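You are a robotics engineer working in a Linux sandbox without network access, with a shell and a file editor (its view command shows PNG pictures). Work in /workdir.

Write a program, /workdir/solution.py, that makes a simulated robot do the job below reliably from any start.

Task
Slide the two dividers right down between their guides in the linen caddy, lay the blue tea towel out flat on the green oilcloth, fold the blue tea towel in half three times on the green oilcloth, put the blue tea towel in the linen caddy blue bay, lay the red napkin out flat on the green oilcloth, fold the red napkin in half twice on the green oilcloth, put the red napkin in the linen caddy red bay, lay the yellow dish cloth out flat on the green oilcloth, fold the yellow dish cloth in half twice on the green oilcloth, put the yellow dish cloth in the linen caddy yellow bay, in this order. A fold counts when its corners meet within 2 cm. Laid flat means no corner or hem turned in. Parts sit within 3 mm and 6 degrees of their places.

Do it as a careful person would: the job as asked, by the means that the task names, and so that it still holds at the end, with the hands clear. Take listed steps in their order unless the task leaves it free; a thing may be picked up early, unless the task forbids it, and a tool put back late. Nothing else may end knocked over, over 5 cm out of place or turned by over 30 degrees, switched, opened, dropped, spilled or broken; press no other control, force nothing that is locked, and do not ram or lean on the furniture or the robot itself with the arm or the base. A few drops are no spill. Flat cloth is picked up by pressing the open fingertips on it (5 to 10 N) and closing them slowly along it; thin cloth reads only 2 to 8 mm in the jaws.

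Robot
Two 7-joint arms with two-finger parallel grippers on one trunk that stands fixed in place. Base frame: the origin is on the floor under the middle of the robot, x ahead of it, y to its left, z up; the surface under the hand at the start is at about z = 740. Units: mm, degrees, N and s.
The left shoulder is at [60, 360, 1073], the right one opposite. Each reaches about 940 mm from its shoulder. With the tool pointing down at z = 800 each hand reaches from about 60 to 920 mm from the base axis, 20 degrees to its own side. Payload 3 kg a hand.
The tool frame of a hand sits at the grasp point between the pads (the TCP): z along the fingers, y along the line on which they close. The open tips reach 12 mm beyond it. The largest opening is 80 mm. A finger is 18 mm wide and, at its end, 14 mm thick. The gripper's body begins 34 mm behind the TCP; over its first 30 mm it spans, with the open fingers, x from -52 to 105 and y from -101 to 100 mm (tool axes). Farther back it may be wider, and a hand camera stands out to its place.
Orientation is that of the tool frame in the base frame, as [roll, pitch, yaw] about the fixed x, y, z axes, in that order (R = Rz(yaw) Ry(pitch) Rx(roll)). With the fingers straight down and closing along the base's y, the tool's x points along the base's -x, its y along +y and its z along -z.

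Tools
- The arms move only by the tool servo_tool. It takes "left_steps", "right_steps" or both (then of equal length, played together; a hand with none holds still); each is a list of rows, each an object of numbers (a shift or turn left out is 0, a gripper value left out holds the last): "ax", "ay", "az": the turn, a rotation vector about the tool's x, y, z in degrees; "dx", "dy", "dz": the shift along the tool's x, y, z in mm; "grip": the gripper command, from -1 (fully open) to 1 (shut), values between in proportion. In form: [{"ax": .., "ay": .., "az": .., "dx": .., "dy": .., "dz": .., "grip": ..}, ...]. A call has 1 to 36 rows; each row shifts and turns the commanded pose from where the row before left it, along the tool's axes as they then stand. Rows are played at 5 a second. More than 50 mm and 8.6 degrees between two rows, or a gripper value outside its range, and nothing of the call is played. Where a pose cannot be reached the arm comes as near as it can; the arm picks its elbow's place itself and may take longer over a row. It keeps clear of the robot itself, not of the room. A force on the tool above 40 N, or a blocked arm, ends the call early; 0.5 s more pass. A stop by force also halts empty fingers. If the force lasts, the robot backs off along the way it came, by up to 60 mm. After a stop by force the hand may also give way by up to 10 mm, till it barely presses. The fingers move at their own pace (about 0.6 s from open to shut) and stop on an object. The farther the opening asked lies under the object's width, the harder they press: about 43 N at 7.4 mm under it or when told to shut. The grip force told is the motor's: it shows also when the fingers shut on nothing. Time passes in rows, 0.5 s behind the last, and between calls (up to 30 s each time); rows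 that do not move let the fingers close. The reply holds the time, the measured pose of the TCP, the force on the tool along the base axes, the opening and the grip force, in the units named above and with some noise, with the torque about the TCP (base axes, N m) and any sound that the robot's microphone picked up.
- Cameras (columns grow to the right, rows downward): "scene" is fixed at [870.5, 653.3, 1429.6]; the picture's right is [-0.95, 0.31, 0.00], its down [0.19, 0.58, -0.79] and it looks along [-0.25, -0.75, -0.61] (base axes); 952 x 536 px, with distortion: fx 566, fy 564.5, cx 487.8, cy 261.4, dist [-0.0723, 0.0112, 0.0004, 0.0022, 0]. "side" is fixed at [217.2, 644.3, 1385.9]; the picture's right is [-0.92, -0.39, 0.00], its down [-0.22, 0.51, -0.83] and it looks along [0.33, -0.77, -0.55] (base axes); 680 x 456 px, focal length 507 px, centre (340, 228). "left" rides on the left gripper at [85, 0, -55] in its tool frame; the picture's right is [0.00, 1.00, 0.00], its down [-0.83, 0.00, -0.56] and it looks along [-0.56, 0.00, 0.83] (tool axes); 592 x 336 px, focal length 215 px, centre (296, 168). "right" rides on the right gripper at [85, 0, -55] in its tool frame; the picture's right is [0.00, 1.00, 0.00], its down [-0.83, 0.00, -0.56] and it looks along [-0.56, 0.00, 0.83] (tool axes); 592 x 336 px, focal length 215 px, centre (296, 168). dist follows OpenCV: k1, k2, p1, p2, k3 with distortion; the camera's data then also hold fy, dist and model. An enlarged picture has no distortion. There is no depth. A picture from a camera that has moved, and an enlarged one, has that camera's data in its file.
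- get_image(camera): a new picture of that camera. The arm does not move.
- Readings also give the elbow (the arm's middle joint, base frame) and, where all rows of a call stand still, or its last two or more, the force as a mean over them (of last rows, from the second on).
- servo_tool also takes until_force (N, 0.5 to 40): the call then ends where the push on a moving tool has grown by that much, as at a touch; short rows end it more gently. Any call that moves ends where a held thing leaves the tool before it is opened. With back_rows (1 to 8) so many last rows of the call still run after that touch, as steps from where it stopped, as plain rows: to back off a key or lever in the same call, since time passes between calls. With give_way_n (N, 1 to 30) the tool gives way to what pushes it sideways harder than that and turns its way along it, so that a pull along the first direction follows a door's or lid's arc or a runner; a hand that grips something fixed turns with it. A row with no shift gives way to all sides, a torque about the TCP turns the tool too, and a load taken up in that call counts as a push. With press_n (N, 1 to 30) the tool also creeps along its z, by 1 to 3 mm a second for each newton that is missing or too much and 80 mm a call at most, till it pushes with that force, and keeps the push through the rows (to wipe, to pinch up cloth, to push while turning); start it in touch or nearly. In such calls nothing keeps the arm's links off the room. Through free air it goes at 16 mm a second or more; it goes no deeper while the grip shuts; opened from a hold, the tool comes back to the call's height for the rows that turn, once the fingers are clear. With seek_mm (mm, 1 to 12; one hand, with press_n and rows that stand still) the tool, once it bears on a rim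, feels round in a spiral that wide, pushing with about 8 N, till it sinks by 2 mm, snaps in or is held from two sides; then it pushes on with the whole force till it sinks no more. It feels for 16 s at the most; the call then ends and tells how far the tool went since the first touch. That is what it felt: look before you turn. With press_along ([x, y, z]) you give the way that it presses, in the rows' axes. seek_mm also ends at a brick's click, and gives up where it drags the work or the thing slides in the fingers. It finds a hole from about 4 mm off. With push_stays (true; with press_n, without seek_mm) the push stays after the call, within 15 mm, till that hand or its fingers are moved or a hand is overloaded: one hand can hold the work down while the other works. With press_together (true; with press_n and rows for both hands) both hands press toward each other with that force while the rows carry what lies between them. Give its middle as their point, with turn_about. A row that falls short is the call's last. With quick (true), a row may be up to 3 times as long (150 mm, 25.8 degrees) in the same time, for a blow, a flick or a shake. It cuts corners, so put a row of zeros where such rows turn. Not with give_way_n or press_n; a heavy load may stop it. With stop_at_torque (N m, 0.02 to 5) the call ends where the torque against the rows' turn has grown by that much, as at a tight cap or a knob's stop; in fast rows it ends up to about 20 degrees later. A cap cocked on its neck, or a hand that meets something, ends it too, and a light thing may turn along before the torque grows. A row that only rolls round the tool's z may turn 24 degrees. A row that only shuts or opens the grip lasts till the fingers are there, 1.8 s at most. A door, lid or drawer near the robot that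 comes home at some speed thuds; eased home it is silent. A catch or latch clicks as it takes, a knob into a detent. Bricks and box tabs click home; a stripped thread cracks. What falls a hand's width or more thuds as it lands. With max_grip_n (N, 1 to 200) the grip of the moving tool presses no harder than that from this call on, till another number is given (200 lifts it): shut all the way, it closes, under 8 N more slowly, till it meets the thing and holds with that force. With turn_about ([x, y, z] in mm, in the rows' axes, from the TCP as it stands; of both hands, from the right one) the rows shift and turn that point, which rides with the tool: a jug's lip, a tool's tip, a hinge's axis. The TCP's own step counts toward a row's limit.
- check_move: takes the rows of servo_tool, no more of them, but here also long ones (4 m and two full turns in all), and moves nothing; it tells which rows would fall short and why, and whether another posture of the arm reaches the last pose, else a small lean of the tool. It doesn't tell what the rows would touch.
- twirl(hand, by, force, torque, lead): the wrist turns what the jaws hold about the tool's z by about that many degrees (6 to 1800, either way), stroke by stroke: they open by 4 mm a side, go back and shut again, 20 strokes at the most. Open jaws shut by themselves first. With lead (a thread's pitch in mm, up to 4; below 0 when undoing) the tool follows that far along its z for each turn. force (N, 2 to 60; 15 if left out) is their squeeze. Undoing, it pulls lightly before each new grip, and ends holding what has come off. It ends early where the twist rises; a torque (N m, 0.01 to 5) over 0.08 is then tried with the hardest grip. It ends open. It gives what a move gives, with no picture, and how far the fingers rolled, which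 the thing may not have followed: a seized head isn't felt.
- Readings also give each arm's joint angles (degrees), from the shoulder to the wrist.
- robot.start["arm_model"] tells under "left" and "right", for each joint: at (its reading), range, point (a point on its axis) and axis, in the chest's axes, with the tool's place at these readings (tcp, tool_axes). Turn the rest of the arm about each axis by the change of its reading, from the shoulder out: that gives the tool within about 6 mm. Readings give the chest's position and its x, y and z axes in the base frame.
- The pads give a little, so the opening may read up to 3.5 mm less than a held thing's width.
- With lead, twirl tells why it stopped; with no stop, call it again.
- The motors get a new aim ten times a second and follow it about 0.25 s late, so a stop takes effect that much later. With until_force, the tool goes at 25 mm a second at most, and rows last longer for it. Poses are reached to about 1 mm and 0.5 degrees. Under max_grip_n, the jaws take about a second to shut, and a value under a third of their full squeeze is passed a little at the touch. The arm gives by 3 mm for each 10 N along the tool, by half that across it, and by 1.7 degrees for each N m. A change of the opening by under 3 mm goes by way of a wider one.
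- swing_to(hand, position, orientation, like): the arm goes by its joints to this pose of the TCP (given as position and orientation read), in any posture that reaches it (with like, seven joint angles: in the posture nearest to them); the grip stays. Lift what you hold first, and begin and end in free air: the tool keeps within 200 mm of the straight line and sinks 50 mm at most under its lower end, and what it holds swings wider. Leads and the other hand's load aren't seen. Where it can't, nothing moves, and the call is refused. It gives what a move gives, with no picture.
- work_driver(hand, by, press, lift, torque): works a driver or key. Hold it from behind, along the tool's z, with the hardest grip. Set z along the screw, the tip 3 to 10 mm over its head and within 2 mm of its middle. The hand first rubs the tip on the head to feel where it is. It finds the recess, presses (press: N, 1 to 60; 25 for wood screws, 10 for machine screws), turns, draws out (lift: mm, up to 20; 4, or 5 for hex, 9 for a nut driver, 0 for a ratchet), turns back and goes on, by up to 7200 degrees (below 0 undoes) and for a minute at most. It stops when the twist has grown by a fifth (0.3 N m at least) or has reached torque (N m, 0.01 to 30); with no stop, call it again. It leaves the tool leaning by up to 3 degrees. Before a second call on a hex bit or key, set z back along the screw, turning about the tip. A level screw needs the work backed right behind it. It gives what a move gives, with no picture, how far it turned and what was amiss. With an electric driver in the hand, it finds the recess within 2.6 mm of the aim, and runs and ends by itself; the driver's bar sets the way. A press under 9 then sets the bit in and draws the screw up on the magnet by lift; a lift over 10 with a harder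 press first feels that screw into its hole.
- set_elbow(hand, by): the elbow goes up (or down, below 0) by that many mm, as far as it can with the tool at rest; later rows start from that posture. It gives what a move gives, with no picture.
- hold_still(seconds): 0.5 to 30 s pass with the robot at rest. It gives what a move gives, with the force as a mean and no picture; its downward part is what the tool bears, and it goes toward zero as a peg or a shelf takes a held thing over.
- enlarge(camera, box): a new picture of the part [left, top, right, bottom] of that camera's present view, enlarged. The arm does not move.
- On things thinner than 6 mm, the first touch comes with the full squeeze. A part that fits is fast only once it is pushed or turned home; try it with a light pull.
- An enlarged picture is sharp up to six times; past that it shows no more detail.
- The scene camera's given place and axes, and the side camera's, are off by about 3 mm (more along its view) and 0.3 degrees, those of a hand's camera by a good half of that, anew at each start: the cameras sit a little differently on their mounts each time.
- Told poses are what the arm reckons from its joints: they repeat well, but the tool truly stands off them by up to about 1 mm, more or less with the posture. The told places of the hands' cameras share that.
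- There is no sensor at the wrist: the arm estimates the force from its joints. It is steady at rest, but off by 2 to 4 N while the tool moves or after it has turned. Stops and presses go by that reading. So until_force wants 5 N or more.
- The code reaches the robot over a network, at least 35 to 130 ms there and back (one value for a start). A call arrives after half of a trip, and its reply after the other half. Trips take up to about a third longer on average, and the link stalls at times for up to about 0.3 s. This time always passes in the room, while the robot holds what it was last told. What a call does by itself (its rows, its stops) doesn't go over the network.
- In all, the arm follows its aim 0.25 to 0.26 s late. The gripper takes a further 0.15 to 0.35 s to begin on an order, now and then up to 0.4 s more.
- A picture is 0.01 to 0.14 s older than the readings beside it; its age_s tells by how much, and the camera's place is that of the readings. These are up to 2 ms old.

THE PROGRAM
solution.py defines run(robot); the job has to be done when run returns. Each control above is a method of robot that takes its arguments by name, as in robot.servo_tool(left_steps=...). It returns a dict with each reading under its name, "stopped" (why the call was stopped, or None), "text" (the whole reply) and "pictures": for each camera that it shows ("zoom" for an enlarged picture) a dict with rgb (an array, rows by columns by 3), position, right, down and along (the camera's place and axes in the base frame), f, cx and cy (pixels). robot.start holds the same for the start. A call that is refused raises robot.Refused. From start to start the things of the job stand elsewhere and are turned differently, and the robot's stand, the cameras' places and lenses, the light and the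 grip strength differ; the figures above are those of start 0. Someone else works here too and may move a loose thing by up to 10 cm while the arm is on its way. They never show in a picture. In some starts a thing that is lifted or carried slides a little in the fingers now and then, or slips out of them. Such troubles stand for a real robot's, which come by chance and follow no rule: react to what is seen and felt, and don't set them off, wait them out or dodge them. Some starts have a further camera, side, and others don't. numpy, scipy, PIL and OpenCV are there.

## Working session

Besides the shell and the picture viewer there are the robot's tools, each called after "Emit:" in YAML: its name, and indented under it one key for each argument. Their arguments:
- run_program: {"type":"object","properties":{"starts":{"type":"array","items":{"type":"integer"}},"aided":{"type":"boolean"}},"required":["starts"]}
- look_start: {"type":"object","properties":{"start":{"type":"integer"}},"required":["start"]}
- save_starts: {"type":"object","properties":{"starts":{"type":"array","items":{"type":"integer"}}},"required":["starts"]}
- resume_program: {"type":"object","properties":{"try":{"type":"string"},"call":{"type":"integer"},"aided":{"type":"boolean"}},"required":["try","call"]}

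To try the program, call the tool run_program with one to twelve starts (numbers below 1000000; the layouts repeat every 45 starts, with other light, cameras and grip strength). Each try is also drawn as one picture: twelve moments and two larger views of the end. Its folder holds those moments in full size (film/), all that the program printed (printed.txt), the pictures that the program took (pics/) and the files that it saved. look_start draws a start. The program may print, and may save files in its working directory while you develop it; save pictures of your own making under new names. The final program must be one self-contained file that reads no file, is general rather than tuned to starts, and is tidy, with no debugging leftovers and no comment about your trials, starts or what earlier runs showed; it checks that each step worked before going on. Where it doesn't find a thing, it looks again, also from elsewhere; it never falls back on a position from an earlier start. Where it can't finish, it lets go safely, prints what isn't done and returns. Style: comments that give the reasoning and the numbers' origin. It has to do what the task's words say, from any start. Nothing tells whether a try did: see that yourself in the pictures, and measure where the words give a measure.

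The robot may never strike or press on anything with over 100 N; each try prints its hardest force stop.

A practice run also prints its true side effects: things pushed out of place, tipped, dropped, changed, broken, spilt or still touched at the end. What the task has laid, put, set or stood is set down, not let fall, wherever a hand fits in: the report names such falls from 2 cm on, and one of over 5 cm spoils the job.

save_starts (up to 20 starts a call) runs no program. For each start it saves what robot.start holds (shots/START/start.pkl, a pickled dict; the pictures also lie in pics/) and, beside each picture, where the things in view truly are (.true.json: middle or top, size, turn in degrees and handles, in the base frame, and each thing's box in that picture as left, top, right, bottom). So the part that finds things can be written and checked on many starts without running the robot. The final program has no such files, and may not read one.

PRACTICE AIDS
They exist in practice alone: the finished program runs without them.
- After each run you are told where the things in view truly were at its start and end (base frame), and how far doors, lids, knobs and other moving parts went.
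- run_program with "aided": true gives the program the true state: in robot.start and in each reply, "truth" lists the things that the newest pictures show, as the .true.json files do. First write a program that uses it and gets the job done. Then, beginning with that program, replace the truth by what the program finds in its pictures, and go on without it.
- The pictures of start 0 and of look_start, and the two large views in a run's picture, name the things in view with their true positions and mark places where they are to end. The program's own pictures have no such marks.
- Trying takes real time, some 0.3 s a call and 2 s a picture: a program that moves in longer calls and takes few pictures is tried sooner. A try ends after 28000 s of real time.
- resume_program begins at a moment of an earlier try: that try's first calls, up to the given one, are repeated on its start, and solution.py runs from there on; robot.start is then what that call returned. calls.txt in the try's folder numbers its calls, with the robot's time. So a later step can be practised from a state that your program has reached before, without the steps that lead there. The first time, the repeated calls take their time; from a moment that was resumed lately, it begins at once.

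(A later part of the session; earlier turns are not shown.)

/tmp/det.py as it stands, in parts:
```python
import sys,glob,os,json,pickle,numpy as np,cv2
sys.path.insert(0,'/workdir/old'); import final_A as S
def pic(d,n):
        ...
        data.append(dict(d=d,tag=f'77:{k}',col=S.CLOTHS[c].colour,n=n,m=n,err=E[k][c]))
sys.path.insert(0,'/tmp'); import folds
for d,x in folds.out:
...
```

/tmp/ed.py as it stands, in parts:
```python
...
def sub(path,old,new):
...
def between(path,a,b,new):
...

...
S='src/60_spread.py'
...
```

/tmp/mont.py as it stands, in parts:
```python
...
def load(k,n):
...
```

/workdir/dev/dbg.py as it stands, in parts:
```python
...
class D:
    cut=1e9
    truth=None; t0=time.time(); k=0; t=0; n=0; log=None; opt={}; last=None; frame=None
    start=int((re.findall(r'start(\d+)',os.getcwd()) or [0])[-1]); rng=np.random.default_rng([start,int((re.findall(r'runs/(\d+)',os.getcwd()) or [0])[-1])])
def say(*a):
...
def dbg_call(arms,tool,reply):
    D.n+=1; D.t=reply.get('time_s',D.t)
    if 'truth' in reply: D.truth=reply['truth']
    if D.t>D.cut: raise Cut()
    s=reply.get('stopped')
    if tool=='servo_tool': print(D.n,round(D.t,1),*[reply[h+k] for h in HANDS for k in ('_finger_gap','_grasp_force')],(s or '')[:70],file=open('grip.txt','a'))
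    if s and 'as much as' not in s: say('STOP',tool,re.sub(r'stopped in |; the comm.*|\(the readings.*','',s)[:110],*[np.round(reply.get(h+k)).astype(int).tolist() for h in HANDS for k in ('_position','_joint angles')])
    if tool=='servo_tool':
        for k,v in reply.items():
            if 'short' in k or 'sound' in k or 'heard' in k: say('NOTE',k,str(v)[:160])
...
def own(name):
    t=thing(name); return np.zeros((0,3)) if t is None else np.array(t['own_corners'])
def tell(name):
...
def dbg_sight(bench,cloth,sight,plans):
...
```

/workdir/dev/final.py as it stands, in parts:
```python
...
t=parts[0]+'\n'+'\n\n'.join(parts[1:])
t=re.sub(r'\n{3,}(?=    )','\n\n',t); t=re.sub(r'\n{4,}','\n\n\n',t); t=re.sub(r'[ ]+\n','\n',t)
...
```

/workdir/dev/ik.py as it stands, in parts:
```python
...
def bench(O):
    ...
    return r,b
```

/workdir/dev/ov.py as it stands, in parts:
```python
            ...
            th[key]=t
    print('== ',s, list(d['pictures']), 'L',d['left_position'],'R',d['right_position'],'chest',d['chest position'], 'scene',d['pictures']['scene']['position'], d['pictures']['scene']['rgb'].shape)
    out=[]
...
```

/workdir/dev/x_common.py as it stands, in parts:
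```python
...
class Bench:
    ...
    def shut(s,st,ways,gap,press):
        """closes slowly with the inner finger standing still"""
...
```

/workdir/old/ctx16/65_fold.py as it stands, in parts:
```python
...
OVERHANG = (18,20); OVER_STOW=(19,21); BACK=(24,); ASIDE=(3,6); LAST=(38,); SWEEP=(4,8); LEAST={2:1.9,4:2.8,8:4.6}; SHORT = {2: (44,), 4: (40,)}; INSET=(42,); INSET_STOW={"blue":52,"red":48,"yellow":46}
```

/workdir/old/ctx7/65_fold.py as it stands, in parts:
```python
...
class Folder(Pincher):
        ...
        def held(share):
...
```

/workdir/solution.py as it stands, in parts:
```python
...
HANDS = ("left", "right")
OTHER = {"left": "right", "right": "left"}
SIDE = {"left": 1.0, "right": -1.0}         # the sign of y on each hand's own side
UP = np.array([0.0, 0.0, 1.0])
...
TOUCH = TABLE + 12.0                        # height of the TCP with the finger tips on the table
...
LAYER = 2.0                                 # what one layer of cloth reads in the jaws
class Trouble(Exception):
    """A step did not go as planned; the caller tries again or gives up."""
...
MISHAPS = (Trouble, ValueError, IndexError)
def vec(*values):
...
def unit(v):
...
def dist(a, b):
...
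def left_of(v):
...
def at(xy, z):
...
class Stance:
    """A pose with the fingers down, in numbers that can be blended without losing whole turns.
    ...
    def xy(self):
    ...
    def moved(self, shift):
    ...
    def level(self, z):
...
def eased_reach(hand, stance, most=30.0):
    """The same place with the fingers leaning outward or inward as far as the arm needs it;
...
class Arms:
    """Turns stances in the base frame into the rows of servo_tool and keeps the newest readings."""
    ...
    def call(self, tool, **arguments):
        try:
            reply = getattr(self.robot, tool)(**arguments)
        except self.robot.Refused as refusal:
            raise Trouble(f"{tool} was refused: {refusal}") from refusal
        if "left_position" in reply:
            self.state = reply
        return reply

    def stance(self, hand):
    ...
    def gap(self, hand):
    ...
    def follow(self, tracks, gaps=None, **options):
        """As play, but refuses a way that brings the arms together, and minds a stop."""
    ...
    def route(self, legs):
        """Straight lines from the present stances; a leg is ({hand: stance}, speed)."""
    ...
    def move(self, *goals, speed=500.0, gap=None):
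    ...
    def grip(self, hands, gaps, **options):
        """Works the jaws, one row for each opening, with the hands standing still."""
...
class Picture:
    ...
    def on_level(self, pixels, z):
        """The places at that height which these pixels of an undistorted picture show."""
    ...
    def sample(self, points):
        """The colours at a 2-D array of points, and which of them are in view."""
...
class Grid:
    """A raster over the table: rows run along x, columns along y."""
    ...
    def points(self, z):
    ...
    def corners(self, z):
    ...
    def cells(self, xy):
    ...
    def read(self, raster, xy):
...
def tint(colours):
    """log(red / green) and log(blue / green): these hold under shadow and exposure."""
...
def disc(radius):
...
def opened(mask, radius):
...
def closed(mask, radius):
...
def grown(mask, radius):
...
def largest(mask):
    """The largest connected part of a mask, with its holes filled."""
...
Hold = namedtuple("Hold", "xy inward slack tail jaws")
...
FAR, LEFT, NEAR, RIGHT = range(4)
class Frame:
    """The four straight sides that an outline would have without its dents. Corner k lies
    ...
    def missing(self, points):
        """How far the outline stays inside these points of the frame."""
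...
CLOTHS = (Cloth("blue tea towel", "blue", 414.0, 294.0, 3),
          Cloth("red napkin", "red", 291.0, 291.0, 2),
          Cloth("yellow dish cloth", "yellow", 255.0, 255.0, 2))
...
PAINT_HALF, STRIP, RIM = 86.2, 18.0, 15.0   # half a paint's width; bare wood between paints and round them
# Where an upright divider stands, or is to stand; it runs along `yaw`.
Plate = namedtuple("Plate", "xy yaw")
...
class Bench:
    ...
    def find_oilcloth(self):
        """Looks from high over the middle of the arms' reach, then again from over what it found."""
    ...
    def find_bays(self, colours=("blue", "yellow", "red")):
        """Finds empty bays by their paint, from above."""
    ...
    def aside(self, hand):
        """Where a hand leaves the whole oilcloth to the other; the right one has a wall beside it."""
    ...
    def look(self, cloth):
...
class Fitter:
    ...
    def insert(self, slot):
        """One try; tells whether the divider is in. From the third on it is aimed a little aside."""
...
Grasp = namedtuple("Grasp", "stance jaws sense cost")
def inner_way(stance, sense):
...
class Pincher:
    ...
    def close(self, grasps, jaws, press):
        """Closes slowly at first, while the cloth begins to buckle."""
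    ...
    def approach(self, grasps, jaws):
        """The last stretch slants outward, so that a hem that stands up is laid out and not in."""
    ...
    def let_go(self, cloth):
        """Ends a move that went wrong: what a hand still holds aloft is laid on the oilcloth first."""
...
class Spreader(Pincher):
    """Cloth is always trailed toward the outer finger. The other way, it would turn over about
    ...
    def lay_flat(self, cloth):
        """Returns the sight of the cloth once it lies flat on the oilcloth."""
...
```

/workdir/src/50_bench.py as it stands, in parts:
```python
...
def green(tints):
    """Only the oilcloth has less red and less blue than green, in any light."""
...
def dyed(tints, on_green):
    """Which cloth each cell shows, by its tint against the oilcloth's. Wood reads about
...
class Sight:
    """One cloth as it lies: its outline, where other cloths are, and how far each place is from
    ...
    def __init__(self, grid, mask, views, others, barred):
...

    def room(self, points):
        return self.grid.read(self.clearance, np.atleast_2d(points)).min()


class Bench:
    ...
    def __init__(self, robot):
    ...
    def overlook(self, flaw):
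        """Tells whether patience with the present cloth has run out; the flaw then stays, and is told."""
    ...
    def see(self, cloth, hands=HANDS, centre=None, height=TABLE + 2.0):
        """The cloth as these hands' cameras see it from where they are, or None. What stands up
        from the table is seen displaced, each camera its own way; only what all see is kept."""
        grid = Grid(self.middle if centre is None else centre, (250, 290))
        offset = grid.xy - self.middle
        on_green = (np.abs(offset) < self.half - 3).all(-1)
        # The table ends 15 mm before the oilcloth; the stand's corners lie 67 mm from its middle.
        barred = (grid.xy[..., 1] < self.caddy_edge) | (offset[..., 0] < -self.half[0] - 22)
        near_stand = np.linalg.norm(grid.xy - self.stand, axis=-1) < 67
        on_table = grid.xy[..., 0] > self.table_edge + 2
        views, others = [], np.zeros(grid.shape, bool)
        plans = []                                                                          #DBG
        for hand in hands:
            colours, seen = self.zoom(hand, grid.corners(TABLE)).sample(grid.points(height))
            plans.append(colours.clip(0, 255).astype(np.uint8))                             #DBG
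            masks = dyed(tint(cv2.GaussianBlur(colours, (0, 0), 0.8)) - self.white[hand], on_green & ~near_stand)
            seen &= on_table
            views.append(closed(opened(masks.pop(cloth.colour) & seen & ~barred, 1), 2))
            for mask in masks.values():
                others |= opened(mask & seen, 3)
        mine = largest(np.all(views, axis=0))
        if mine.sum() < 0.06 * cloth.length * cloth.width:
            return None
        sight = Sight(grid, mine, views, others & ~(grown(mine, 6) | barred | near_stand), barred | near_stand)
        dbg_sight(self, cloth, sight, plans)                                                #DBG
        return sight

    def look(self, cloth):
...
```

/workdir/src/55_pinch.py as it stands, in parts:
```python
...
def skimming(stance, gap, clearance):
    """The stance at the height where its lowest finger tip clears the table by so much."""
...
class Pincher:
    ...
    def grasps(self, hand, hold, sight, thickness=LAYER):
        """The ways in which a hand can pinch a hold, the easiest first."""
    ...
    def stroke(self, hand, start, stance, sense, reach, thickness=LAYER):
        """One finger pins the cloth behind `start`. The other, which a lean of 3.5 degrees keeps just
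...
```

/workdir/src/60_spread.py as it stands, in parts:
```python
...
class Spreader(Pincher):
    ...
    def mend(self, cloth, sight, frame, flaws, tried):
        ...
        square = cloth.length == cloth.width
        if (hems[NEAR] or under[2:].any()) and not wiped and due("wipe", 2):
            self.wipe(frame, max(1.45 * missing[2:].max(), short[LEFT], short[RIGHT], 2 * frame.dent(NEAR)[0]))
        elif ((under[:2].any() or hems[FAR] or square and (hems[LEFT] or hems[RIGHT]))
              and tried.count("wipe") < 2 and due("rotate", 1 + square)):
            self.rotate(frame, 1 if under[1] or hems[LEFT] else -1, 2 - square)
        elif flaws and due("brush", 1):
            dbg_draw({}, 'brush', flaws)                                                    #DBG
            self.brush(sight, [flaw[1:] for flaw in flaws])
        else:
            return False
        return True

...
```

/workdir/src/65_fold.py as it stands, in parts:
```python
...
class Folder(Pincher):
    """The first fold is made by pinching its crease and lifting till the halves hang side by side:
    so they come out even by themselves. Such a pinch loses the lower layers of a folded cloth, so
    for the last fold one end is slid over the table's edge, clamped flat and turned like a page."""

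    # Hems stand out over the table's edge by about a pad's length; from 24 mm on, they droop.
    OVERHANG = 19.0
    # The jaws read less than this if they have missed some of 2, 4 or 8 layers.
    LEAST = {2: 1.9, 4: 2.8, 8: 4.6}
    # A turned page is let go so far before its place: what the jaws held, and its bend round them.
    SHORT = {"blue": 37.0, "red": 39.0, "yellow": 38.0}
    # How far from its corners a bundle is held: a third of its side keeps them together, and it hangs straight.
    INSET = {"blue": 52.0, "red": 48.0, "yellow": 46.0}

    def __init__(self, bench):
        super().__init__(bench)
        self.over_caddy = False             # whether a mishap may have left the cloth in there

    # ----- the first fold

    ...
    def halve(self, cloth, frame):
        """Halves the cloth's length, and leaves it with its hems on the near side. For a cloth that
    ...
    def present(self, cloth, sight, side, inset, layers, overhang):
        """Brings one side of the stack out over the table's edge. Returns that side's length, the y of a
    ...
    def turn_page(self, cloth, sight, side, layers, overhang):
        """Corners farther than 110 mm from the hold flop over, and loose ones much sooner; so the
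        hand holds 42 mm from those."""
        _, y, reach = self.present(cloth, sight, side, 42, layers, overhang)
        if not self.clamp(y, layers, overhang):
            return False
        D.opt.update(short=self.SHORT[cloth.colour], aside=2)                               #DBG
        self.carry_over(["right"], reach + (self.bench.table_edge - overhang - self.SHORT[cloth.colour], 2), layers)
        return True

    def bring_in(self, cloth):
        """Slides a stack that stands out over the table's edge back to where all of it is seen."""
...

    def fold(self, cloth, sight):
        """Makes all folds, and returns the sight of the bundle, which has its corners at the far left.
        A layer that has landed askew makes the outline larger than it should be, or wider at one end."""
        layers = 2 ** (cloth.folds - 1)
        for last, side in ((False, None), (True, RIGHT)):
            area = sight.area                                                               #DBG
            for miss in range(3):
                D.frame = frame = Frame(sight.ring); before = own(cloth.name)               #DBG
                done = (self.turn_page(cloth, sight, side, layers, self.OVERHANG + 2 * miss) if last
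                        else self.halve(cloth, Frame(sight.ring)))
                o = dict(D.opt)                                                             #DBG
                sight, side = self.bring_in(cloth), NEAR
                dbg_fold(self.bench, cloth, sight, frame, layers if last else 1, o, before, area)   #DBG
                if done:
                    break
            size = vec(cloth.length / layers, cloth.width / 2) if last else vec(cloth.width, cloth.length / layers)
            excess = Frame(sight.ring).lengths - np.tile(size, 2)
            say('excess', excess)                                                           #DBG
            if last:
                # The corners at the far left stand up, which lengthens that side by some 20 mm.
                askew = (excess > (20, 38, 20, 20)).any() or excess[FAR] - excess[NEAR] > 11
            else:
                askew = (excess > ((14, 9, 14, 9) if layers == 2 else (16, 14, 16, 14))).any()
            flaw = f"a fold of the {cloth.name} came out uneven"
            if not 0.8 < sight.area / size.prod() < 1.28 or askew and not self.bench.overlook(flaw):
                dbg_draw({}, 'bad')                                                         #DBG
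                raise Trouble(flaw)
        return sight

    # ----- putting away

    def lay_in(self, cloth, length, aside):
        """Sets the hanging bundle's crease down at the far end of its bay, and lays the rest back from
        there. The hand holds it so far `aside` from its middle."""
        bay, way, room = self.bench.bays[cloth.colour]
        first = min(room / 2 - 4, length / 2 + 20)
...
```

```bash
cd /workdir; cut -c1-200 runs/077_start206/printed.txt | sort | uniq -c | sort -rn | head -8; cut -c1-170 runs/077_start208/printed.txt | sed 's/(the readings.*//' | head -50; grep -n "def brush" -A 12 src/60_spread.py; grep -n "def stroke" -A 13 src/55_pinch.py; grep -n "class Sight" -A 12 src/50_bench.py; grep -n "stand = \|\.stand" src/52_caddy.py; cat src/80_job.py | sed -n 5,30p
```

```text
      1 The blue tea towel lies flat.
      1 The blue tea towel is in its bay.
      1 The blue tea towel is folded.
      1 Laying the red napkin out anew: the pinch missed.
      1 Laying the red napkin out anew: the arms would meet.
      1 Giving up: the red napkin could not be laid flat. Not done: folding and stowing the red napkin, folding and stowing the yellow dish cloth.
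      1 Both dividers are in.
Both dividers are in.
The blue tea towel lies flat.
The blue tea towel is folded.
The blue tea towel is in its bay.
The red napkin lies flat.
Starting the red napkin over: a fold of the red napkin came out uneven.
Laying the red napkin out anew: stopped in row 4 (right hand): the held thing left the tool; the commanded pose is now the measured one.
Not done well: the red napkin has a corner turned in.
The red napkin lies flat.
Not done well: a fold of the red napkin came out uneven.
The red napkin is folded.
The red napkin is in its bay.
Laying the yellow dish cloth out anew: stopped in row 7 (right hand): the force on the tool passed its limit at 40 N 
The yellow dish cloth lies flat.
The yellow dish cloth is folded.
The yellow dish cloth is in its bay.
230:    def brush(self, sight, strokes):
231-        for start, end in sorted(strokes, key=lambda stroke: -stroke[1][1]):
232-            way, jaws = unit(end - start), min(dist(start, end), 76.0)
233-            choices = [(grasp.cost + 0.5 * (SIDE[hand] * (end[1] - self.bench.middle[1]) < 0), hand, grasp) for hand in HANDS
234-                       for grasp in self.grasps(hand, Hold(start - 14 * way, -way, 20, -jaws, jaws), sight)]
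235-            if choices:
236-                _, hand, grasp = min(choices, key=lambda choice: choice[0])
237-                self.stroke(hand, start, grasp.stance, grasp.sense, jaws)
238-
239-    @staticmethod
240-    def flaws(cloth, frame):
241-        """The strokes that would lay down what is missing from the outline, with how much that is.
242-        A flap reaches as far in from its crease as the outline misses."""
98:    def stroke(self, hand, start, stance, sense, reach, thickness=LAYER):
99-        """One finger pins the cloth behind `start`. The other, which a lean of 3.5 degrees keeps just
100-        clear of it, opens outward by `reach` and lays down what stands up or is turned in."""
101-        inner = inner_way(stance, sense)
102-        shut = skimming(Stance(at(start + 14 * inner, TOUCH), stance.yaw, stance.lean - 3.5 * inner), 0, thickness)
103-        over = {hand: eased_reach(hand, shut.level(self.bench.CRUISE - 30)), OTHER[hand]: self.bench.aside(OTHER[hand])}
104-        self.arms.follow(self.arms.route([(over, 550), ({hand: shut.moved(UP * 25)}, 300), ({hand: shut.moved(UP * 3)}, 100)]), 0)
105-        self.bear_down({hand: shut}, 0, 6)
106-        self.senses[hand] = sense
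107-        self.work_jaws([hand], 0, np.r_[np.linspace(0, reach, int(reach / 7) + 2)[1:], reach, reach])
108-        self.arms.move({hand: eased_reach(hand, self.arms.stance(hand).moved(UP * 60))}, speed=250)
109-
110-    def holding(self, hand):
111-        return 0.9 < self.arms.gap(hand) < 25
44:class Sight:
45-    """One cloth as it lies: its outline, where other cloths are, and how far each place is from
46-    anything else."""
47-
48-    def __init__(self, grid, mask, views, others, barred):
49-        self.grid, self.mask, self.views, self.others = grid, mask, views, grid.xy[others]
50-        self.area = float(mask.sum()) * grid.cell ** 2
51-        self.ring = evenly(grid.outline(mask))
52-        self.vertices = vertices_of(self.ring)
53-        self.clearance = ndimage.distance_transform_edt(~(others | barred)) * grid.cell
54-
55-    def parallax(self, corners):
56-        """By how much the cameras disagree on what is missing at these corners: by under 2.5 mm
153:        for place in places if self.bench.stand is None else [self.bench.stand] + places:
216:            self.bench.stand = plates[0].xy + self.across
221:                    self.bench.stand, self.drawn = place + self.across, self.drawn + place - plates[0].xy
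223:            self.drawn, self.bench.stand = self.drawn + shift, self.bench.stand + shift
325:        known |= picture.silhouette(block(at(bench.stand, TABLE + 10), (52, 62, 12), heading(self.across)))
327:            known |= picture.silhouette(block(at(bench.stand - self.across, FLOOR + 23), (9, PLATE_HALF + 8, 26), heading(self.across)))
338:        places = [last_seen, self.bench.stand, (self.bench.stand + caddy) / 2, caddy, self.bench.middle - (100, 30)]
# ---------------------------------------------------------------------------------------------

def put_away(bench, cloth):
    """Lays one cloth flat, folds it and stows it; whatever spoils a fold starts it over. One pass takes
    some 400 s. After three times that, a small flaw no longer holds up the rest of the job."""
    spreader = Spreader(bench)
    bench.patient_till = bench.arms.state["time_s"] + 1200
    for _ in range(7):
        sight, folder = spreader.lay_flat(cloth), Folder(bench)
        rec('flat', name=cloth.colour)                                                      #DBG
        print(f"The {cloth.name} lies flat.")
        try:
            folder.fold(cloth, sight)
            print(f"The {cloth.name} is folded.")
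            bench.find_bays([cloth.colour])
            folder.stow(cloth, folder.bring_in(cloth))
            print(f"The {cloth.name} is in its bay.")
            return
        except MISHAPS as trouble:
            say('REDO', trouble if isinstance(trouble, Trouble) else traceback.format_exc()); rec('redo', name=cloth.colour, why=str(trouble), opt=D.opt)   #DBG
            print(f"Starting the {cloth.name} over: {trouble}.")
            folder.let_go(cloth)
            if folder.over_caddy:
                spreader.rescue(cloth)
    raise Trouble(f"the {cloth.name} could not be folded neatly")
```

```bash
cd /workdir; cp -r src old/src_A; cat > /tmp/p1.py <<'E'
exec(open('/tmp/ed.py').read().split("between('src/20")[0])
B='src/50_bench.py'; P='src/55_pinch.py'; S='src/60_spread.py'; F='src/65_fold.py'; J='src/80_job.py'
sub(B,'''    def __init__(self, grid, mask, views, others, barred):
        self.grid, self.mask, self.views, self.others = grid, mask, views, grid.xy[others]
''','''    def __init__(self, grid, mask, plans, views, others, barred):
        self.grid, self.mask, self.others = grid, mask, grid.xy[others]
        self.plans, self.views = plans, views       # each camera's colours, and the cloth's cells in them
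''')
sub(B,'''    def room(self, points):''','''    def seams(self):
        """For each camera, the places over 12 mm inside the outline where the shading jumps: a hem that
        has not reached the edge, or a ruck. The colours are so weighted that a pattern reads even."""
        inside, found = ndimage.distance_transform_edt(self.mask) > 12, []
        for plan in self.plans:
            colours = cv2.GaussianBlur(plan, (0, 0), 1.3) / plan[inside].mean()
            known = colours[inside]
            shade = colours @ np.linalg.solve(known.T @ known / len(known) + 2e-4 * np.eye(3), known.mean(0))
            # Grain and soft waves change it by under 3.5 per cent a millimetre, but for a few specks.
            labels = ndimage.label(inside & (np.hypot(*np.gradient(shade)) > 0.035))[0]
            found.append(self.grid.xy[(labels > 0) & (np.bincount(labels.ravel())[labels] > 12)])
        return found

    def room(self, points):''')
sub(B,'''        views, others = [], np.zeros(grid.shape, bool)
        plans = []                                                                          #DBG
''','''        plans, views, others = [], [], np.zeros(grid.shape, bool)
''')
sub(B,'''            plans.append(colours.clip(0, 255).astype(np.uint8))                             #DBG
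''','''            plans.append(colours)
''')
sub(B,'''        sight = Sight(grid, mine, views, others & ~(grown(mine, 6) | barred | near_stand), barred | near_stand)
        dbg_sight(self, cloth, sight, plans)                                                #DBG
        return sight
''','''        return Sight(grid, mine, plans, views, others & ~(grown(mine, 6) | barred | near_stand), barred | near_stand)
''')
s=open(B).read(); s2=re.sub(r'GIVE_UP = 2200.0 .*','GIVE_UP = 7000.0                        # seconds; some seven times what the job takes with no mishap',s); assert s!=s2; open(B,'w').write(s2)
between(S,'    def brush(self','    @staticmethod\n    def flaws','')
sub(S,"self.brush(sight, [flaw[1:] for flaw in flaws])","""for _, start, end in sorted(flaws, key=lambda flaw: -flaw[2][1]):
                self.brush(sight, start, start + unit(end - start) * min(dist(start, end), 76.0))""")
sub(P,'''    def stroke(self, hand, start, stance, sense, reach, thickness=LAYER):
        """One finger pins the cloth behind `start`. The other, which a lean of 3.5 degrees keeps just
        clear of it, opens outward by `reach` and lays down what stands up or is turned in."""
''','''    def stroke(self, hand, start, stance, sense, reach, onward, thickness):
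        """One finger pins the cloth behind `start`. The other, which a lean of 3.5 degrees keeps just
        clear of it, opens outward by `reach` and lays down what stands up or is turned in. To go
        `onward` from there, the hand leans the other way, which lifts the pinning finger."""
''')
sub(P,'''        self.arms.move({hand: eased_reach(hand, self.arms.stance(hand).moved(UP * 60))}, speed=250)

    def holding''','''        if onward > 1:
            spread = skimming(Stance(self.arms.stance(hand).spot, stance.yaw, stance.lean + 4 * inner), reach, thickness + 2)
            self.arms.move({hand: spread.moved(-inner * 4)}, {hand: eased_reach(hand, spread.moved(-inner * onward))}, speed=60)
        self.arms.move({hand: eased_reach(hand, self.arms.stance(hand).moved(UP * 60))}, speed=250)

    def brush(self, sight, start, end, thickness=LAYER):
        """Strokes the cloth from one place to another, with the hand that does it more easily."""
        way, jaws = unit(end - start), min(dist(start, end), 76.0)
        choices = [(grasp.cost + 0.5 * (SIDE[hand] * (end[1] - self.bench.middle[1]) < 0), hand, grasp) for hand in HANDS
                   for grasp in self.grasps(hand, Hold(start - 14 * way, -way, 20, -jaws, jaws), sight, thickness)]
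        if choices:
            _, hand, grasp = min(choices, key=lambda choice: choice[0])
            self.stroke(hand, start, grasp.stance, grasp.sense, jaws, dist(start, end) - jaws, thickness)

    def holding''')
sub(F,'''    OVERHANG = 19.0
''','''    OVERHANG = 19.0
    # The same for a page turn, where a hem that droops would be clamped double. The napkin is the limpest.
    PAGE_OVERHANG = {"blue": 19.0, "red": 16.0, "yellow": 18.0}
    # How far from its loose corners a page is held.
    PAGE_INSET = {"blue": 42.0, "red": 42.0, "yellow": 42.0}
''')
sub(F,'"yellow": 38.0}\n    # How far from its corners','"yellow": 41.0}\n    # How far from its corners')
sub(F,"self.present(cloth, sight, side, 42, layers, overhang)","self.present(cloth, sight, side, self.PAGE_INSET[cloth.colour], layers, overhang)")
between(F,'    def fold(self, cloth, sight):','    # ----- putting away','''    def smooth(self, cloth, sight):
        """A limp page may land with a corner turned back or rucked. That is stroked out toward the
        corner at which it belongs, from behind its innermost hem. Returns the sight of the bundle."""
        for _ in range(3):
            if self.sleek(sight):
                break
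            frame, seams = Frame(sight.ring), np.vstack(sight.seams())
            on_right = ((seams - frame.centre) @ frame.normals[RIGHT] > 20).sum()
            corner = frame.corners[0 if on_right > 0.15 * len(seams) else 1]
            way = unit(corner - frame.centre)
            depths, asides = ((corner - seams) @ np.array([way, left_of(way)]).T).T
            depth = np.clip(np.percentile(np.r_[depths[np.abs(asides) < 30], 0], 99) + 10, 65, 130)
            self.brush(sight, corner - way * depth, corner + way * 10, 3 * LAYER)
            sight = self.bring_in(cloth)
        return sight

    @staticmethod
    def sleek(sight):
        """One camera alone may look under a hem that stands up; 50 cells are 15 mm of seam."""
        return min(map(len, sight.seams())) < 50

    def even(self, cloth, sight, size, last):
        """A layer that has landed askew makes the outline larger than it should be, or wider at one
        end, by about half of what its corners are apart."""
        frame = Frame(sight.ring)
        excess = frame.lengths - np.tile(size, 2)
        if not last:
            return (excess < ((14, 9, 14, 9) if cloth.folds == 2 else (16, 14, 16, 14))).all()
        if cloth.folds == 2:
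            return (excess < 12).all() and frame.missing(frame.corners[:2]).max() < 12 and self.sleek(sight)
        # The corners of eight layers stand up at the far left, which lengthens that side by some 20 mm.
        return (excess < (20, 38, 20, 20)).all() and excess[FAR] - excess[NEAR] < 11 and excess[LEFT] - excess[RIGHT] < 25

    def fold(self, cloth, sight):
        """Makes all folds; the bundle ends with its corners at the far left."""
        layers, overhang = 2 ** (cloth.folds - 1), self.PAGE_OVERHANG[cloth.colour]
        for last, side in ((False, None), (True, RIGHT)):
            for miss in range(3):
                done = (self.turn_page(cloth, sight, side, layers, overhang + 2 * miss) if last
                        else self.halve(cloth, Frame(sight.ring)))
                sight, side = self.bring_in(cloth), NEAR
                if done:
                    break
            size = vec(cloth.length / layers, cloth.width / 2) if last else vec(cloth.width, cloth.length / layers)
            flaw = f"a fold of the {cloth.name} came out uneven"
            if not 0.8 < sight.area / size.prod() < 1.28:
                raise Trouble(flaw)
            if last and cloth.folds == 2:
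                sight = self.smooth(cloth, sight)
            if not self.even(cloth, sight, size, last) and not self.bench.overlook(flaw):
                raise Trouble(flaw)

''')
sub(J,'''some 400 s. After three times that, a small flaw''','''some 350 s. After six times that, a small flaw''')
sub(J,'+ 1200\n    for _ in range(7):','+ 2100\n    for _ in range(12):')
E
python3 /tmp/p1.py && python3 dev/final.py && cp solution.py /tmp/cleanB.py
cat > /tmp/chk.py <<'E'
import sys,pickle,numpy as np,cv2
sys.path.insert(0,'/tmp'); import cleanB as S
src=open('/tmp/det.py').read(); exec(src[src.index('import sys'):src.index("sys.path.insert(0,'/tmp'); import folds")].replace("import final_A as S","import cleanB as S"))
f=S.Folder.__new__(S.Folder)
for e in sorted(data,key=lambda e:(e['col'],e['err'])):
    P=[pic(e['d'],e['n']),pic(e['d'],e['n']+1)]; cen=np.mean([p.on_level(np.array([[296.,168.]]),740)[0][:2] for p in P],axis=0)
    g=S.Grid(cen,(200,200)); views=[]; plans=[]
    for p in P:
        col,seen=p.sample(g.points(742)); t=S.tint(cv2.GaussianBlur(col,(0,0),0.8)); gr=S.green(t)&seen; w=np.median(t[gr],axis=0); plans.append(col)
        on=cv2.erode(cv2.fillConvexPoly(np.zeros(g.shape,np.uint8),cv2.convexHull(np.argwhere(S.opened(gr,3))[:,::-1].astype(np.int32)),1),S.disc(3))>0
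        views.append(S.closed(S.opened(S.dyed(t-w,on)[e['col']]&seen&on,1),2))
    m=S.largest(np.all(views,axis=0)); s=S.Sight(g,m,plans,views,np.zeros(g.shape,bool),~m); c=[c for c in S.CLOTHS if c.colour==e['col']][0]
    size=S.vec(c.length/2**(c.folds-1),c.width/2); log=[]
    if c.folds==2:
        F=S.Frame(s.ring); f.brush=lambda s_,a,b,t: log.append((np.round(a-F.centre).tolist(),np.round(b-F.centre).tolist())); f.bring_in=lambda c:s; f.smooth(c,s)
    print(e['col'],e['tag'],e['err'],f.even(c,s,size,True),[len(x) for x in s.seams()],log[:1])
E
python3 /tmp/chk.py
```

```text
2449 lines; longest 144
blue 77:204 6 True [807, 388] []
blue 77:202 9 True [380, 700] []
blue 77:205 9 True [148, 486] []
blue 77:210 10 True [0, 162] []
blue 77:209 11 True [520, 943] []
blue 77:200 13 True [494, 1034] []
blue 77:203 14 False [98, 772] []
blue 77:207 18 True [921, 790] []
blue 77:206 19 True [381, 613] []
blue 77:201 20 True [16, 428] []
blue 77:208 22 False [1161, 807] []
blue 77:211 27 True [585, 1258] []
red 77:209 4 True [0, 57] []
red 77:204 9 True [0, 0] []
red 77:203 10 True [0, 25] []
red 77:210 12 False [1184, 1473] [([-21.0, 18.0], [86.0, -72.0])]
red 77:202 17 False [1378, 1555] [([-17.0, 18.0], [80.0, -84.0])]
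red 77:205 19 False [1271, 1087] [([-16.0, 17.0], [79.0, -85.0])]
red 77:201 34 False [119, 74] [([28.0, 28.0], [81.0, 81.0])]
red 77:207 42 False [1275, 1530] [([-20.0, 19.0], [82.0, -78.0])]
red 77:208 43 False [926, 1115] [([-15.0, 15.0], [81.0, -86.0])]
red 77:211 43 False [737, 1278] [([-14.0, 17.0], [67.0, -83.0])]
red 77:200 74 False [937, 889] [([-13.0, 16.0], [71.0, -85.0])]
yellow 77:210 4 True [0, 0] []
yellow 77:205 9 True [0, 0] []
yellow 77:204 11 True [0, 0] []
yellow 77:203 19 False [130, 196] [([19.0, -20.0], [72.0, -74.0])]
yellow 77:202 23 True [0, 0] []
yellow 77:201 25 False [145, 244] [([21.0, -21.0], [74.0, -74.0])]
yellow 77:200 34 False [147, 163] [([-25.0, -19.0], [86.0, 66.0])]
yellow 77:207 34 False [512, 628] [([-14.0, 13.0], [74.0, -68.0])]
yellow 77:211 38 False [444, 672] [([11.0, -12.0], [70.0, -71.0])]
yellow 77:209 39 False [32, 0] []
yellow 77:208 52 False [416, 370] [([-12.0, 13.0], [68.0, -72.0])]
```

```bash
cd /workdir; for d in 076_start99 074_start94 072_start95; do awk 'NR%25==1' runs/$d/log.txt | cut -d']' -f1 | tr '\n' ' '; echo; done; python3 - <<'E'
import json,glob
for d in sorted(glob.glob('/workdir/runs/074_start*')):
    L=[json.loads(l) for l in open(d+'/rec.jsonl')]; t0=None; o=[]
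    for x in L:
        if x['kind']=='stow' and x['name']=='blue': t0=x['t']
        if t0 and x.get('name')=='red' and x['kind'] in('flat','fold'): o.append((x['kind'],round(x['t']-t0)))
    print(d[-8:],o[:3])
E
python3 -c "
import json;print([ (t['name'],list(t.keys())) for t in json.load(open('/workdir/shots/3/pics/000_scene.true.json'))][:9])" 2>&1 | cut -c1-900; sed -n '/def floor_under/,/^def plate_scores/p' solution.py; grep -n "^MISHAPS" solution.py
```

```text
[9 t=8 r=13 [60 t=90 r=122 [109 t=163 r=246 [162 t=249 r=470 [212 t=339 r=665 [259 t=419 r=808 [302 t=492 r=931 [356 t=578 r=1123 [417 t=681 r=1425 [464 t=772 r=1635 [531 t=890 r=1947 [585 t=993 r=2204 
[6 t=4 r=5 [57 t=81 r=74 [116 t=182 r=281 [177 t=285 r=539 [236 t=387 r=826 [295 t=467 r=1094 [345 t=556 r=1346 [419 t=665 r=1601 [487 t=784 r=1870 [557 t=910 r=2157 [613 t=1012 r=2369 [696 t=1152 r=2685 [755 t=1257 r=2832 [810 t=1350 r=2982 
[2 t=0 r=3 [42 t=253 r=115 [85 t=330 r=241 
start103 []
start108 [('flat', 349), ('fold', 376), ('fold', 399)]
start109 []
start117 [('flat', 95), ('fold', 122), ('fold', 146)]
start119 []
_start90 [('flat', 291), ('fold', 320), ('fold', 344)]
_start91 []
_start93 [('flat', 88), ('fold', 114), ('fold', 140)]
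_start94 [('flat', 140), ('fold', 170), ('fold', 195)]
_start95 [('flat', 127), ('fold', 160), ('fold', 185)]
_start97 [('flat', 245), ('fold', 272), ('fold', 298)]
_start99 []
Traceback (most recent call last):
  File "<string>", line 2, in <module>
    import json;print([ (t['name'],list(t.keys())) for t in json.load(open('/workdir/shots/3/pics/000_scene.true.json'))][:9])
                         ~^^^^^^^^
TypeError: string indices must be integers, not 'str'
    def floor_under(self, points):
        """How low the body of a hand may come at these points."""
        over_caddy = (points[:, 1] < self.caddy_edge + 8) & (points[:, 0] > self.table_edge + 20)
        return np.where(over_caddy, self.HIGH_EDGE, TABLE + 18)

    def fits(self, hand, stance):
        """In reach, with the hand's body clear of the table and of the caddy."""
        rim = stance.carry(HAND_RIM)
        return reaches(hand, stance) and (rim[:, 2] > self.floor_under(rim)).all()


# ---------------------------------------------------------------------------------------------
# The dividers
# ---------------------------------------------------------------------------------------------

PLATE_HALF, PLATE_THICK, PLATE_TOP = 93.0, 6.0, FLOOR + 46.0    # a divider, standing on the floor


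def plate_scores(picture, likeness, xy, yaw):
38:MISHAPS = (Trouble, ValueError, IndexError)
```

```bash
cd /workdir; cat > dev/e24.py <<'E'


# ----- practice only: with the true state given, one cloth's last fold is practised
import os, re, time, traceback
_whole_job = run
class Cut(BaseException): pass
class X: t0 = time.time(); truth = {}; t = 0; k = 0; log = None; plain = False
def say(*a):
    X.log = X.log or open('log.txt', 'w', buffering=1); print(f'[t={X.t:.0f} r={time.time()-X.t0:.0f}]', *a, file=X.log)
def own(cloth):
    t = X.truth.get(cloth.name); c = np.array(t['own_corners']); e = max(dist(a[:2], b[:2]) for a in c for b in c)
    return f"err {e:.0f} top {t['top_z']-740:.0f} " + str(np.round(c - [*c[:, :2].mean(0), 740]).astype(int).tolist())
def shot(sight, tag):
    X.k += 1; c = sight.grid.cells(sight.ring.mean(0)).astype(int); ims = []
    for p in sight.plans:
        p = np.pad(p, ((110, 110), (110, 110), (0, 0)))[c[0]:c[0] + 220, c[1]:c[1] + 220]; ims.append(np.clip(p * 1.4, 0, 255).astype(np.uint8)[::-1, ::-1, ::-1])
    im = np.hstack(ims).copy(); cv2.putText(im, tag, (3, 14), 0, 0.5, (255, 255, 255), 1); cv2.imwrite(f's{X.k:02d}.png', im)
def practise(robot):
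    X.t0 = time.time(); start = int((re.findall(r'start(\d+)', os.getcwd()) or [0])[-1]); call = Arms.call
    def note(reply):
        for t in reply.get('truth') or []: X.truth[t['name']] = t
    def logged(self, tool, **k):
        reply = call(self, tool, **k); note(reply); X.t = reply.get('time_s', X.t)
        if reply.get('stopped') and 'as much as' not in reply['stopped']: say('STOP', reply['stopped'][:90], np.round(reply['left_position']), np.round(reply['right_position']))
        if time.time() - X.t0 > REAL: raise Cut()
        return reply
    Arms.call = logged; note(robot.start)
    b = Bench(robot); a = b.arms; b.find_oilcloth(); a.move({'left': b.aside('left')}); b.find_bays()
    t = X.truth.get('divider stand'); b.stand = np.array(t['centre'][:2]) if t and 'centre' in t else b.middle + (290, -100); say('stand', b.stand, b.middle)
    sp = Spreader(b)
    for _ in range(3):
        try:
            s = b.look(CLOTHS[0])
            if s is None: break
            c = s.grid.xy[np.unravel_index(ndimage.distance_transform_edt(s.mask).argmax(), s.mask.shape)]
            a.move({'left': b.aside('left')}); st = Stance(at(c, 758)); g = {'right': Grasp(st, 80, 0, 0)}; sp.approach(g, 80); sp.close(g, 80, 8)
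            q = b.bays['yellow'].centre; E = lambda z: {'right': eased_reach('right', Stance(at(q, z)))}; a.move({'right': eased_reach('right', st.level(1100))}, E(1100), E(850), speed=300); a.grip(['right'], [80])
        except Trouble as e: say('STASH', e); a.grip(HANDS, [80])
    class Tried(Folder):
        def clamp(self, y, layers, overhang):
            ok = super().clamp(y, layers, overhang); say('clamp', layers, overhang, ok, self.arms.gap('right')); return ok
        def smooth(self, cloth, sight):
            self.cloth = cloth; return super().smooth(cloth, sight)
        def brush(self, sight, p, q, thickness=LAYER):
            say('brush', 'plain' if X.plain else 'pin', np.round(p - sight.ring.mean(0)), np.round(q - sight.ring.mean(0))); shot(sight, f"{start} {X.tag} {own(self.cloth)[:7]} {'plain' if X.plain else 'pin'}")
            say('  before', own(self.cloth), [len(x) for x in sight.seams()]); super().brush(sight, p, q, thickness)
        def stroke(self, hand, p, stance, sense, reach, onward, thickness):
            say('  stroke', hand, round(stance.yaw), stance.lean, round(reach), round(onward))
            if not X.plain: return super().stroke(hand, p, stance, sense, reach, onward, thickness)
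            inner = inner_way(stance, sense); shut = skimming(Stance(at(p + 14 * inner, TOUCH), stance.yaw, stance.lean), 0, 7.5)
            over = {hand: eased_reach(hand, shut.level(self.bench.CRUISE - 30)), OTHER[hand]: self.bench.aside(OTHER[hand])}; end = eased_reach(hand, shut.moved(-inner * (reach + onward + 14)))
            self.arms.follow(self.arms.route([(over, 550), ({hand: shut.moved(UP * 25)}, 300), ({hand: shut}, 80), ({hand: end}, 80), ({hand: end.moved(UP * 60)}, 250)]), 0)
        def even(self, cloth, sight, size, last):
            ok = super().even(cloth, sight, size, last); F = Frame(sight.ring)
            say('EVEN' if last else 'half', ok, own(cloth), np.round(F.lengths - np.tile(size, 2)), np.round(F.missing(F.corners)), [len(x) for x in sight.seams()])
            if last: shot(sight, f"{start} {X.tag} {own(cloth)[:7]} END {ok}")
            return ok or not last
    for turn in range(9):
        cloth = configure(start, turn, Tried); say('PASS', turn, X.tag)
        try: sight = Spreader(b).lay_flat(cloth)
        except Trouble as e: say('GIVEUP', e); return
        say('flat'); f = Tried(b)
        try: f.fold(cloth, sight)
        except MISHAPS as e: say('REDO', e if isinstance(e, Trouble) else traceback.format_exc()); f.let_go(cloth)
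def run(robot):
    if 'truth' not in robot.start: return _whole_job(robot)
    try: practise(robot)
    except Cut: say('CUT')
    except Exception: say('CRASH', traceback.format_exc())
E
cat > /tmp/cfg1.py <<'E'
REAL = 1120
def configure(start, turn, T):
    inset = (38, 56)[(start + turn) % 2]; X.plain = start % 3 == 0
    T.PAGE_INSET = dict(T.PAGE_INSET, red=inset); X.tag = f'i{inset}'
    return CLOTHS[1]
E
cat /tmp/cleanB.py dev/e24.py /tmp/cfg1.py > solution.py; python3 -m py_compile solution.py; python3 dev/undef.py solution.py 2>&1 | grep -v unused | head; python3 -c "
import pickle,glob
import json
j=json.load(open(glob.glob('/workdir/shots/*/pics/000_scene.true.json')[0])); print(str(j)[:1500])"; grep -n "'truth'" dev/dbg.py | head -3
```

```text
unknown attrs []
{'time_s': 0.0, 'things': [{'name': 'divider', 'centre': [853.0, -146.0, 769.0], 'size': [186.0, 6.0, 46.0], 'yaw': 83.0, 'tilt': 0, 'foot_top_z': [746.0, 792.0], 'box': [397, 257, 406, 322]}, {'name': 'divider', 'centre': [902.0, -152.0, 769.0], 'size': [186.0, 6.0, 46.0], 'yaw': 83.0, 'tilt': 0, 'foot_top_z': [746.0, 792.0], 'box': [378, 259, 386, 324]}, {'name': 'blue tea towel', 'centre': [644.0, -101.0, 758.0], 'corners': [[557.0, -30.0, 741.0], [604.0, -214.0, 742.0], [802.0, -145.0, 747.0], [697.0, -17.0, 746.0]], 'top_z': 804.0, 'own_corners': [[604.0, -214.0, 742.0], [602.0, -99.0, 741.0], [692.0, -20.0, 741.0], [787.0, -167.0, 742.0]], 'lies_open': 0.27, 'box': [420, 258, 509, 319]}, {'name': 'green oilcloth', 'top': [571.0, -90.0, 740.0], 'size': [470.0, 400.0], 'yaw': 90.0}, {'name': 'linen caddy blue bay', 'top': [476.0, -445.0, 746.0], 'size': [184.0, 142.0], 'yaw': 90.0}, {'name': 'red napkin', 'centre': [509.0, 199.0, 759.0], 'corners': [[418.0, 166.0, 746.0], [582.0, 138.0, 741.0],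 [541.0, 328.0, 752.0], [482.0, 324.0, 741.0]], 'top_z': 801.0, 'own_corners': [[517.0, 115.0, 741.0], [598.0, 196.0, 768.0], [541.0, 328.0, 752.0], [432.0, 155.0, 741.0]], 'lies_open': 0.28, 'box': [531, 342, 603, 421]}, {'name': 'linen caddy red bay', 'top': [814.0, -445.0, 746.0], 'size': [184.0, 178.0], 'yaw': 90.0}, {'name': 'yellow dish cloth', 'centre': [739.0, 265.0, 754.0], 'corners': [[624.0, 312.0, 741.0], [703.0, 159.0, 742.0], [854.0, 272.0, 753.0], [777.0, 337.0, 756.0
17:    if 'truth' in reply: D.truth=reply['truth']
```

```bash
cd /workdir; sed -i "s/b.stand = np.array(t\['centre'\]\[:2\]) if t and 'centre' in t else/b.stand = np.array((t.get('centre') or t['top'])[:2]) if t else/" dev/e24.py; cat /tmp/cleanB.py dev/e24.py /tmp/cfg1.py > solution.py; python3 -m py_compile solution.py; grep -c "t\['top'\]" solution.py
```

```text
1
```

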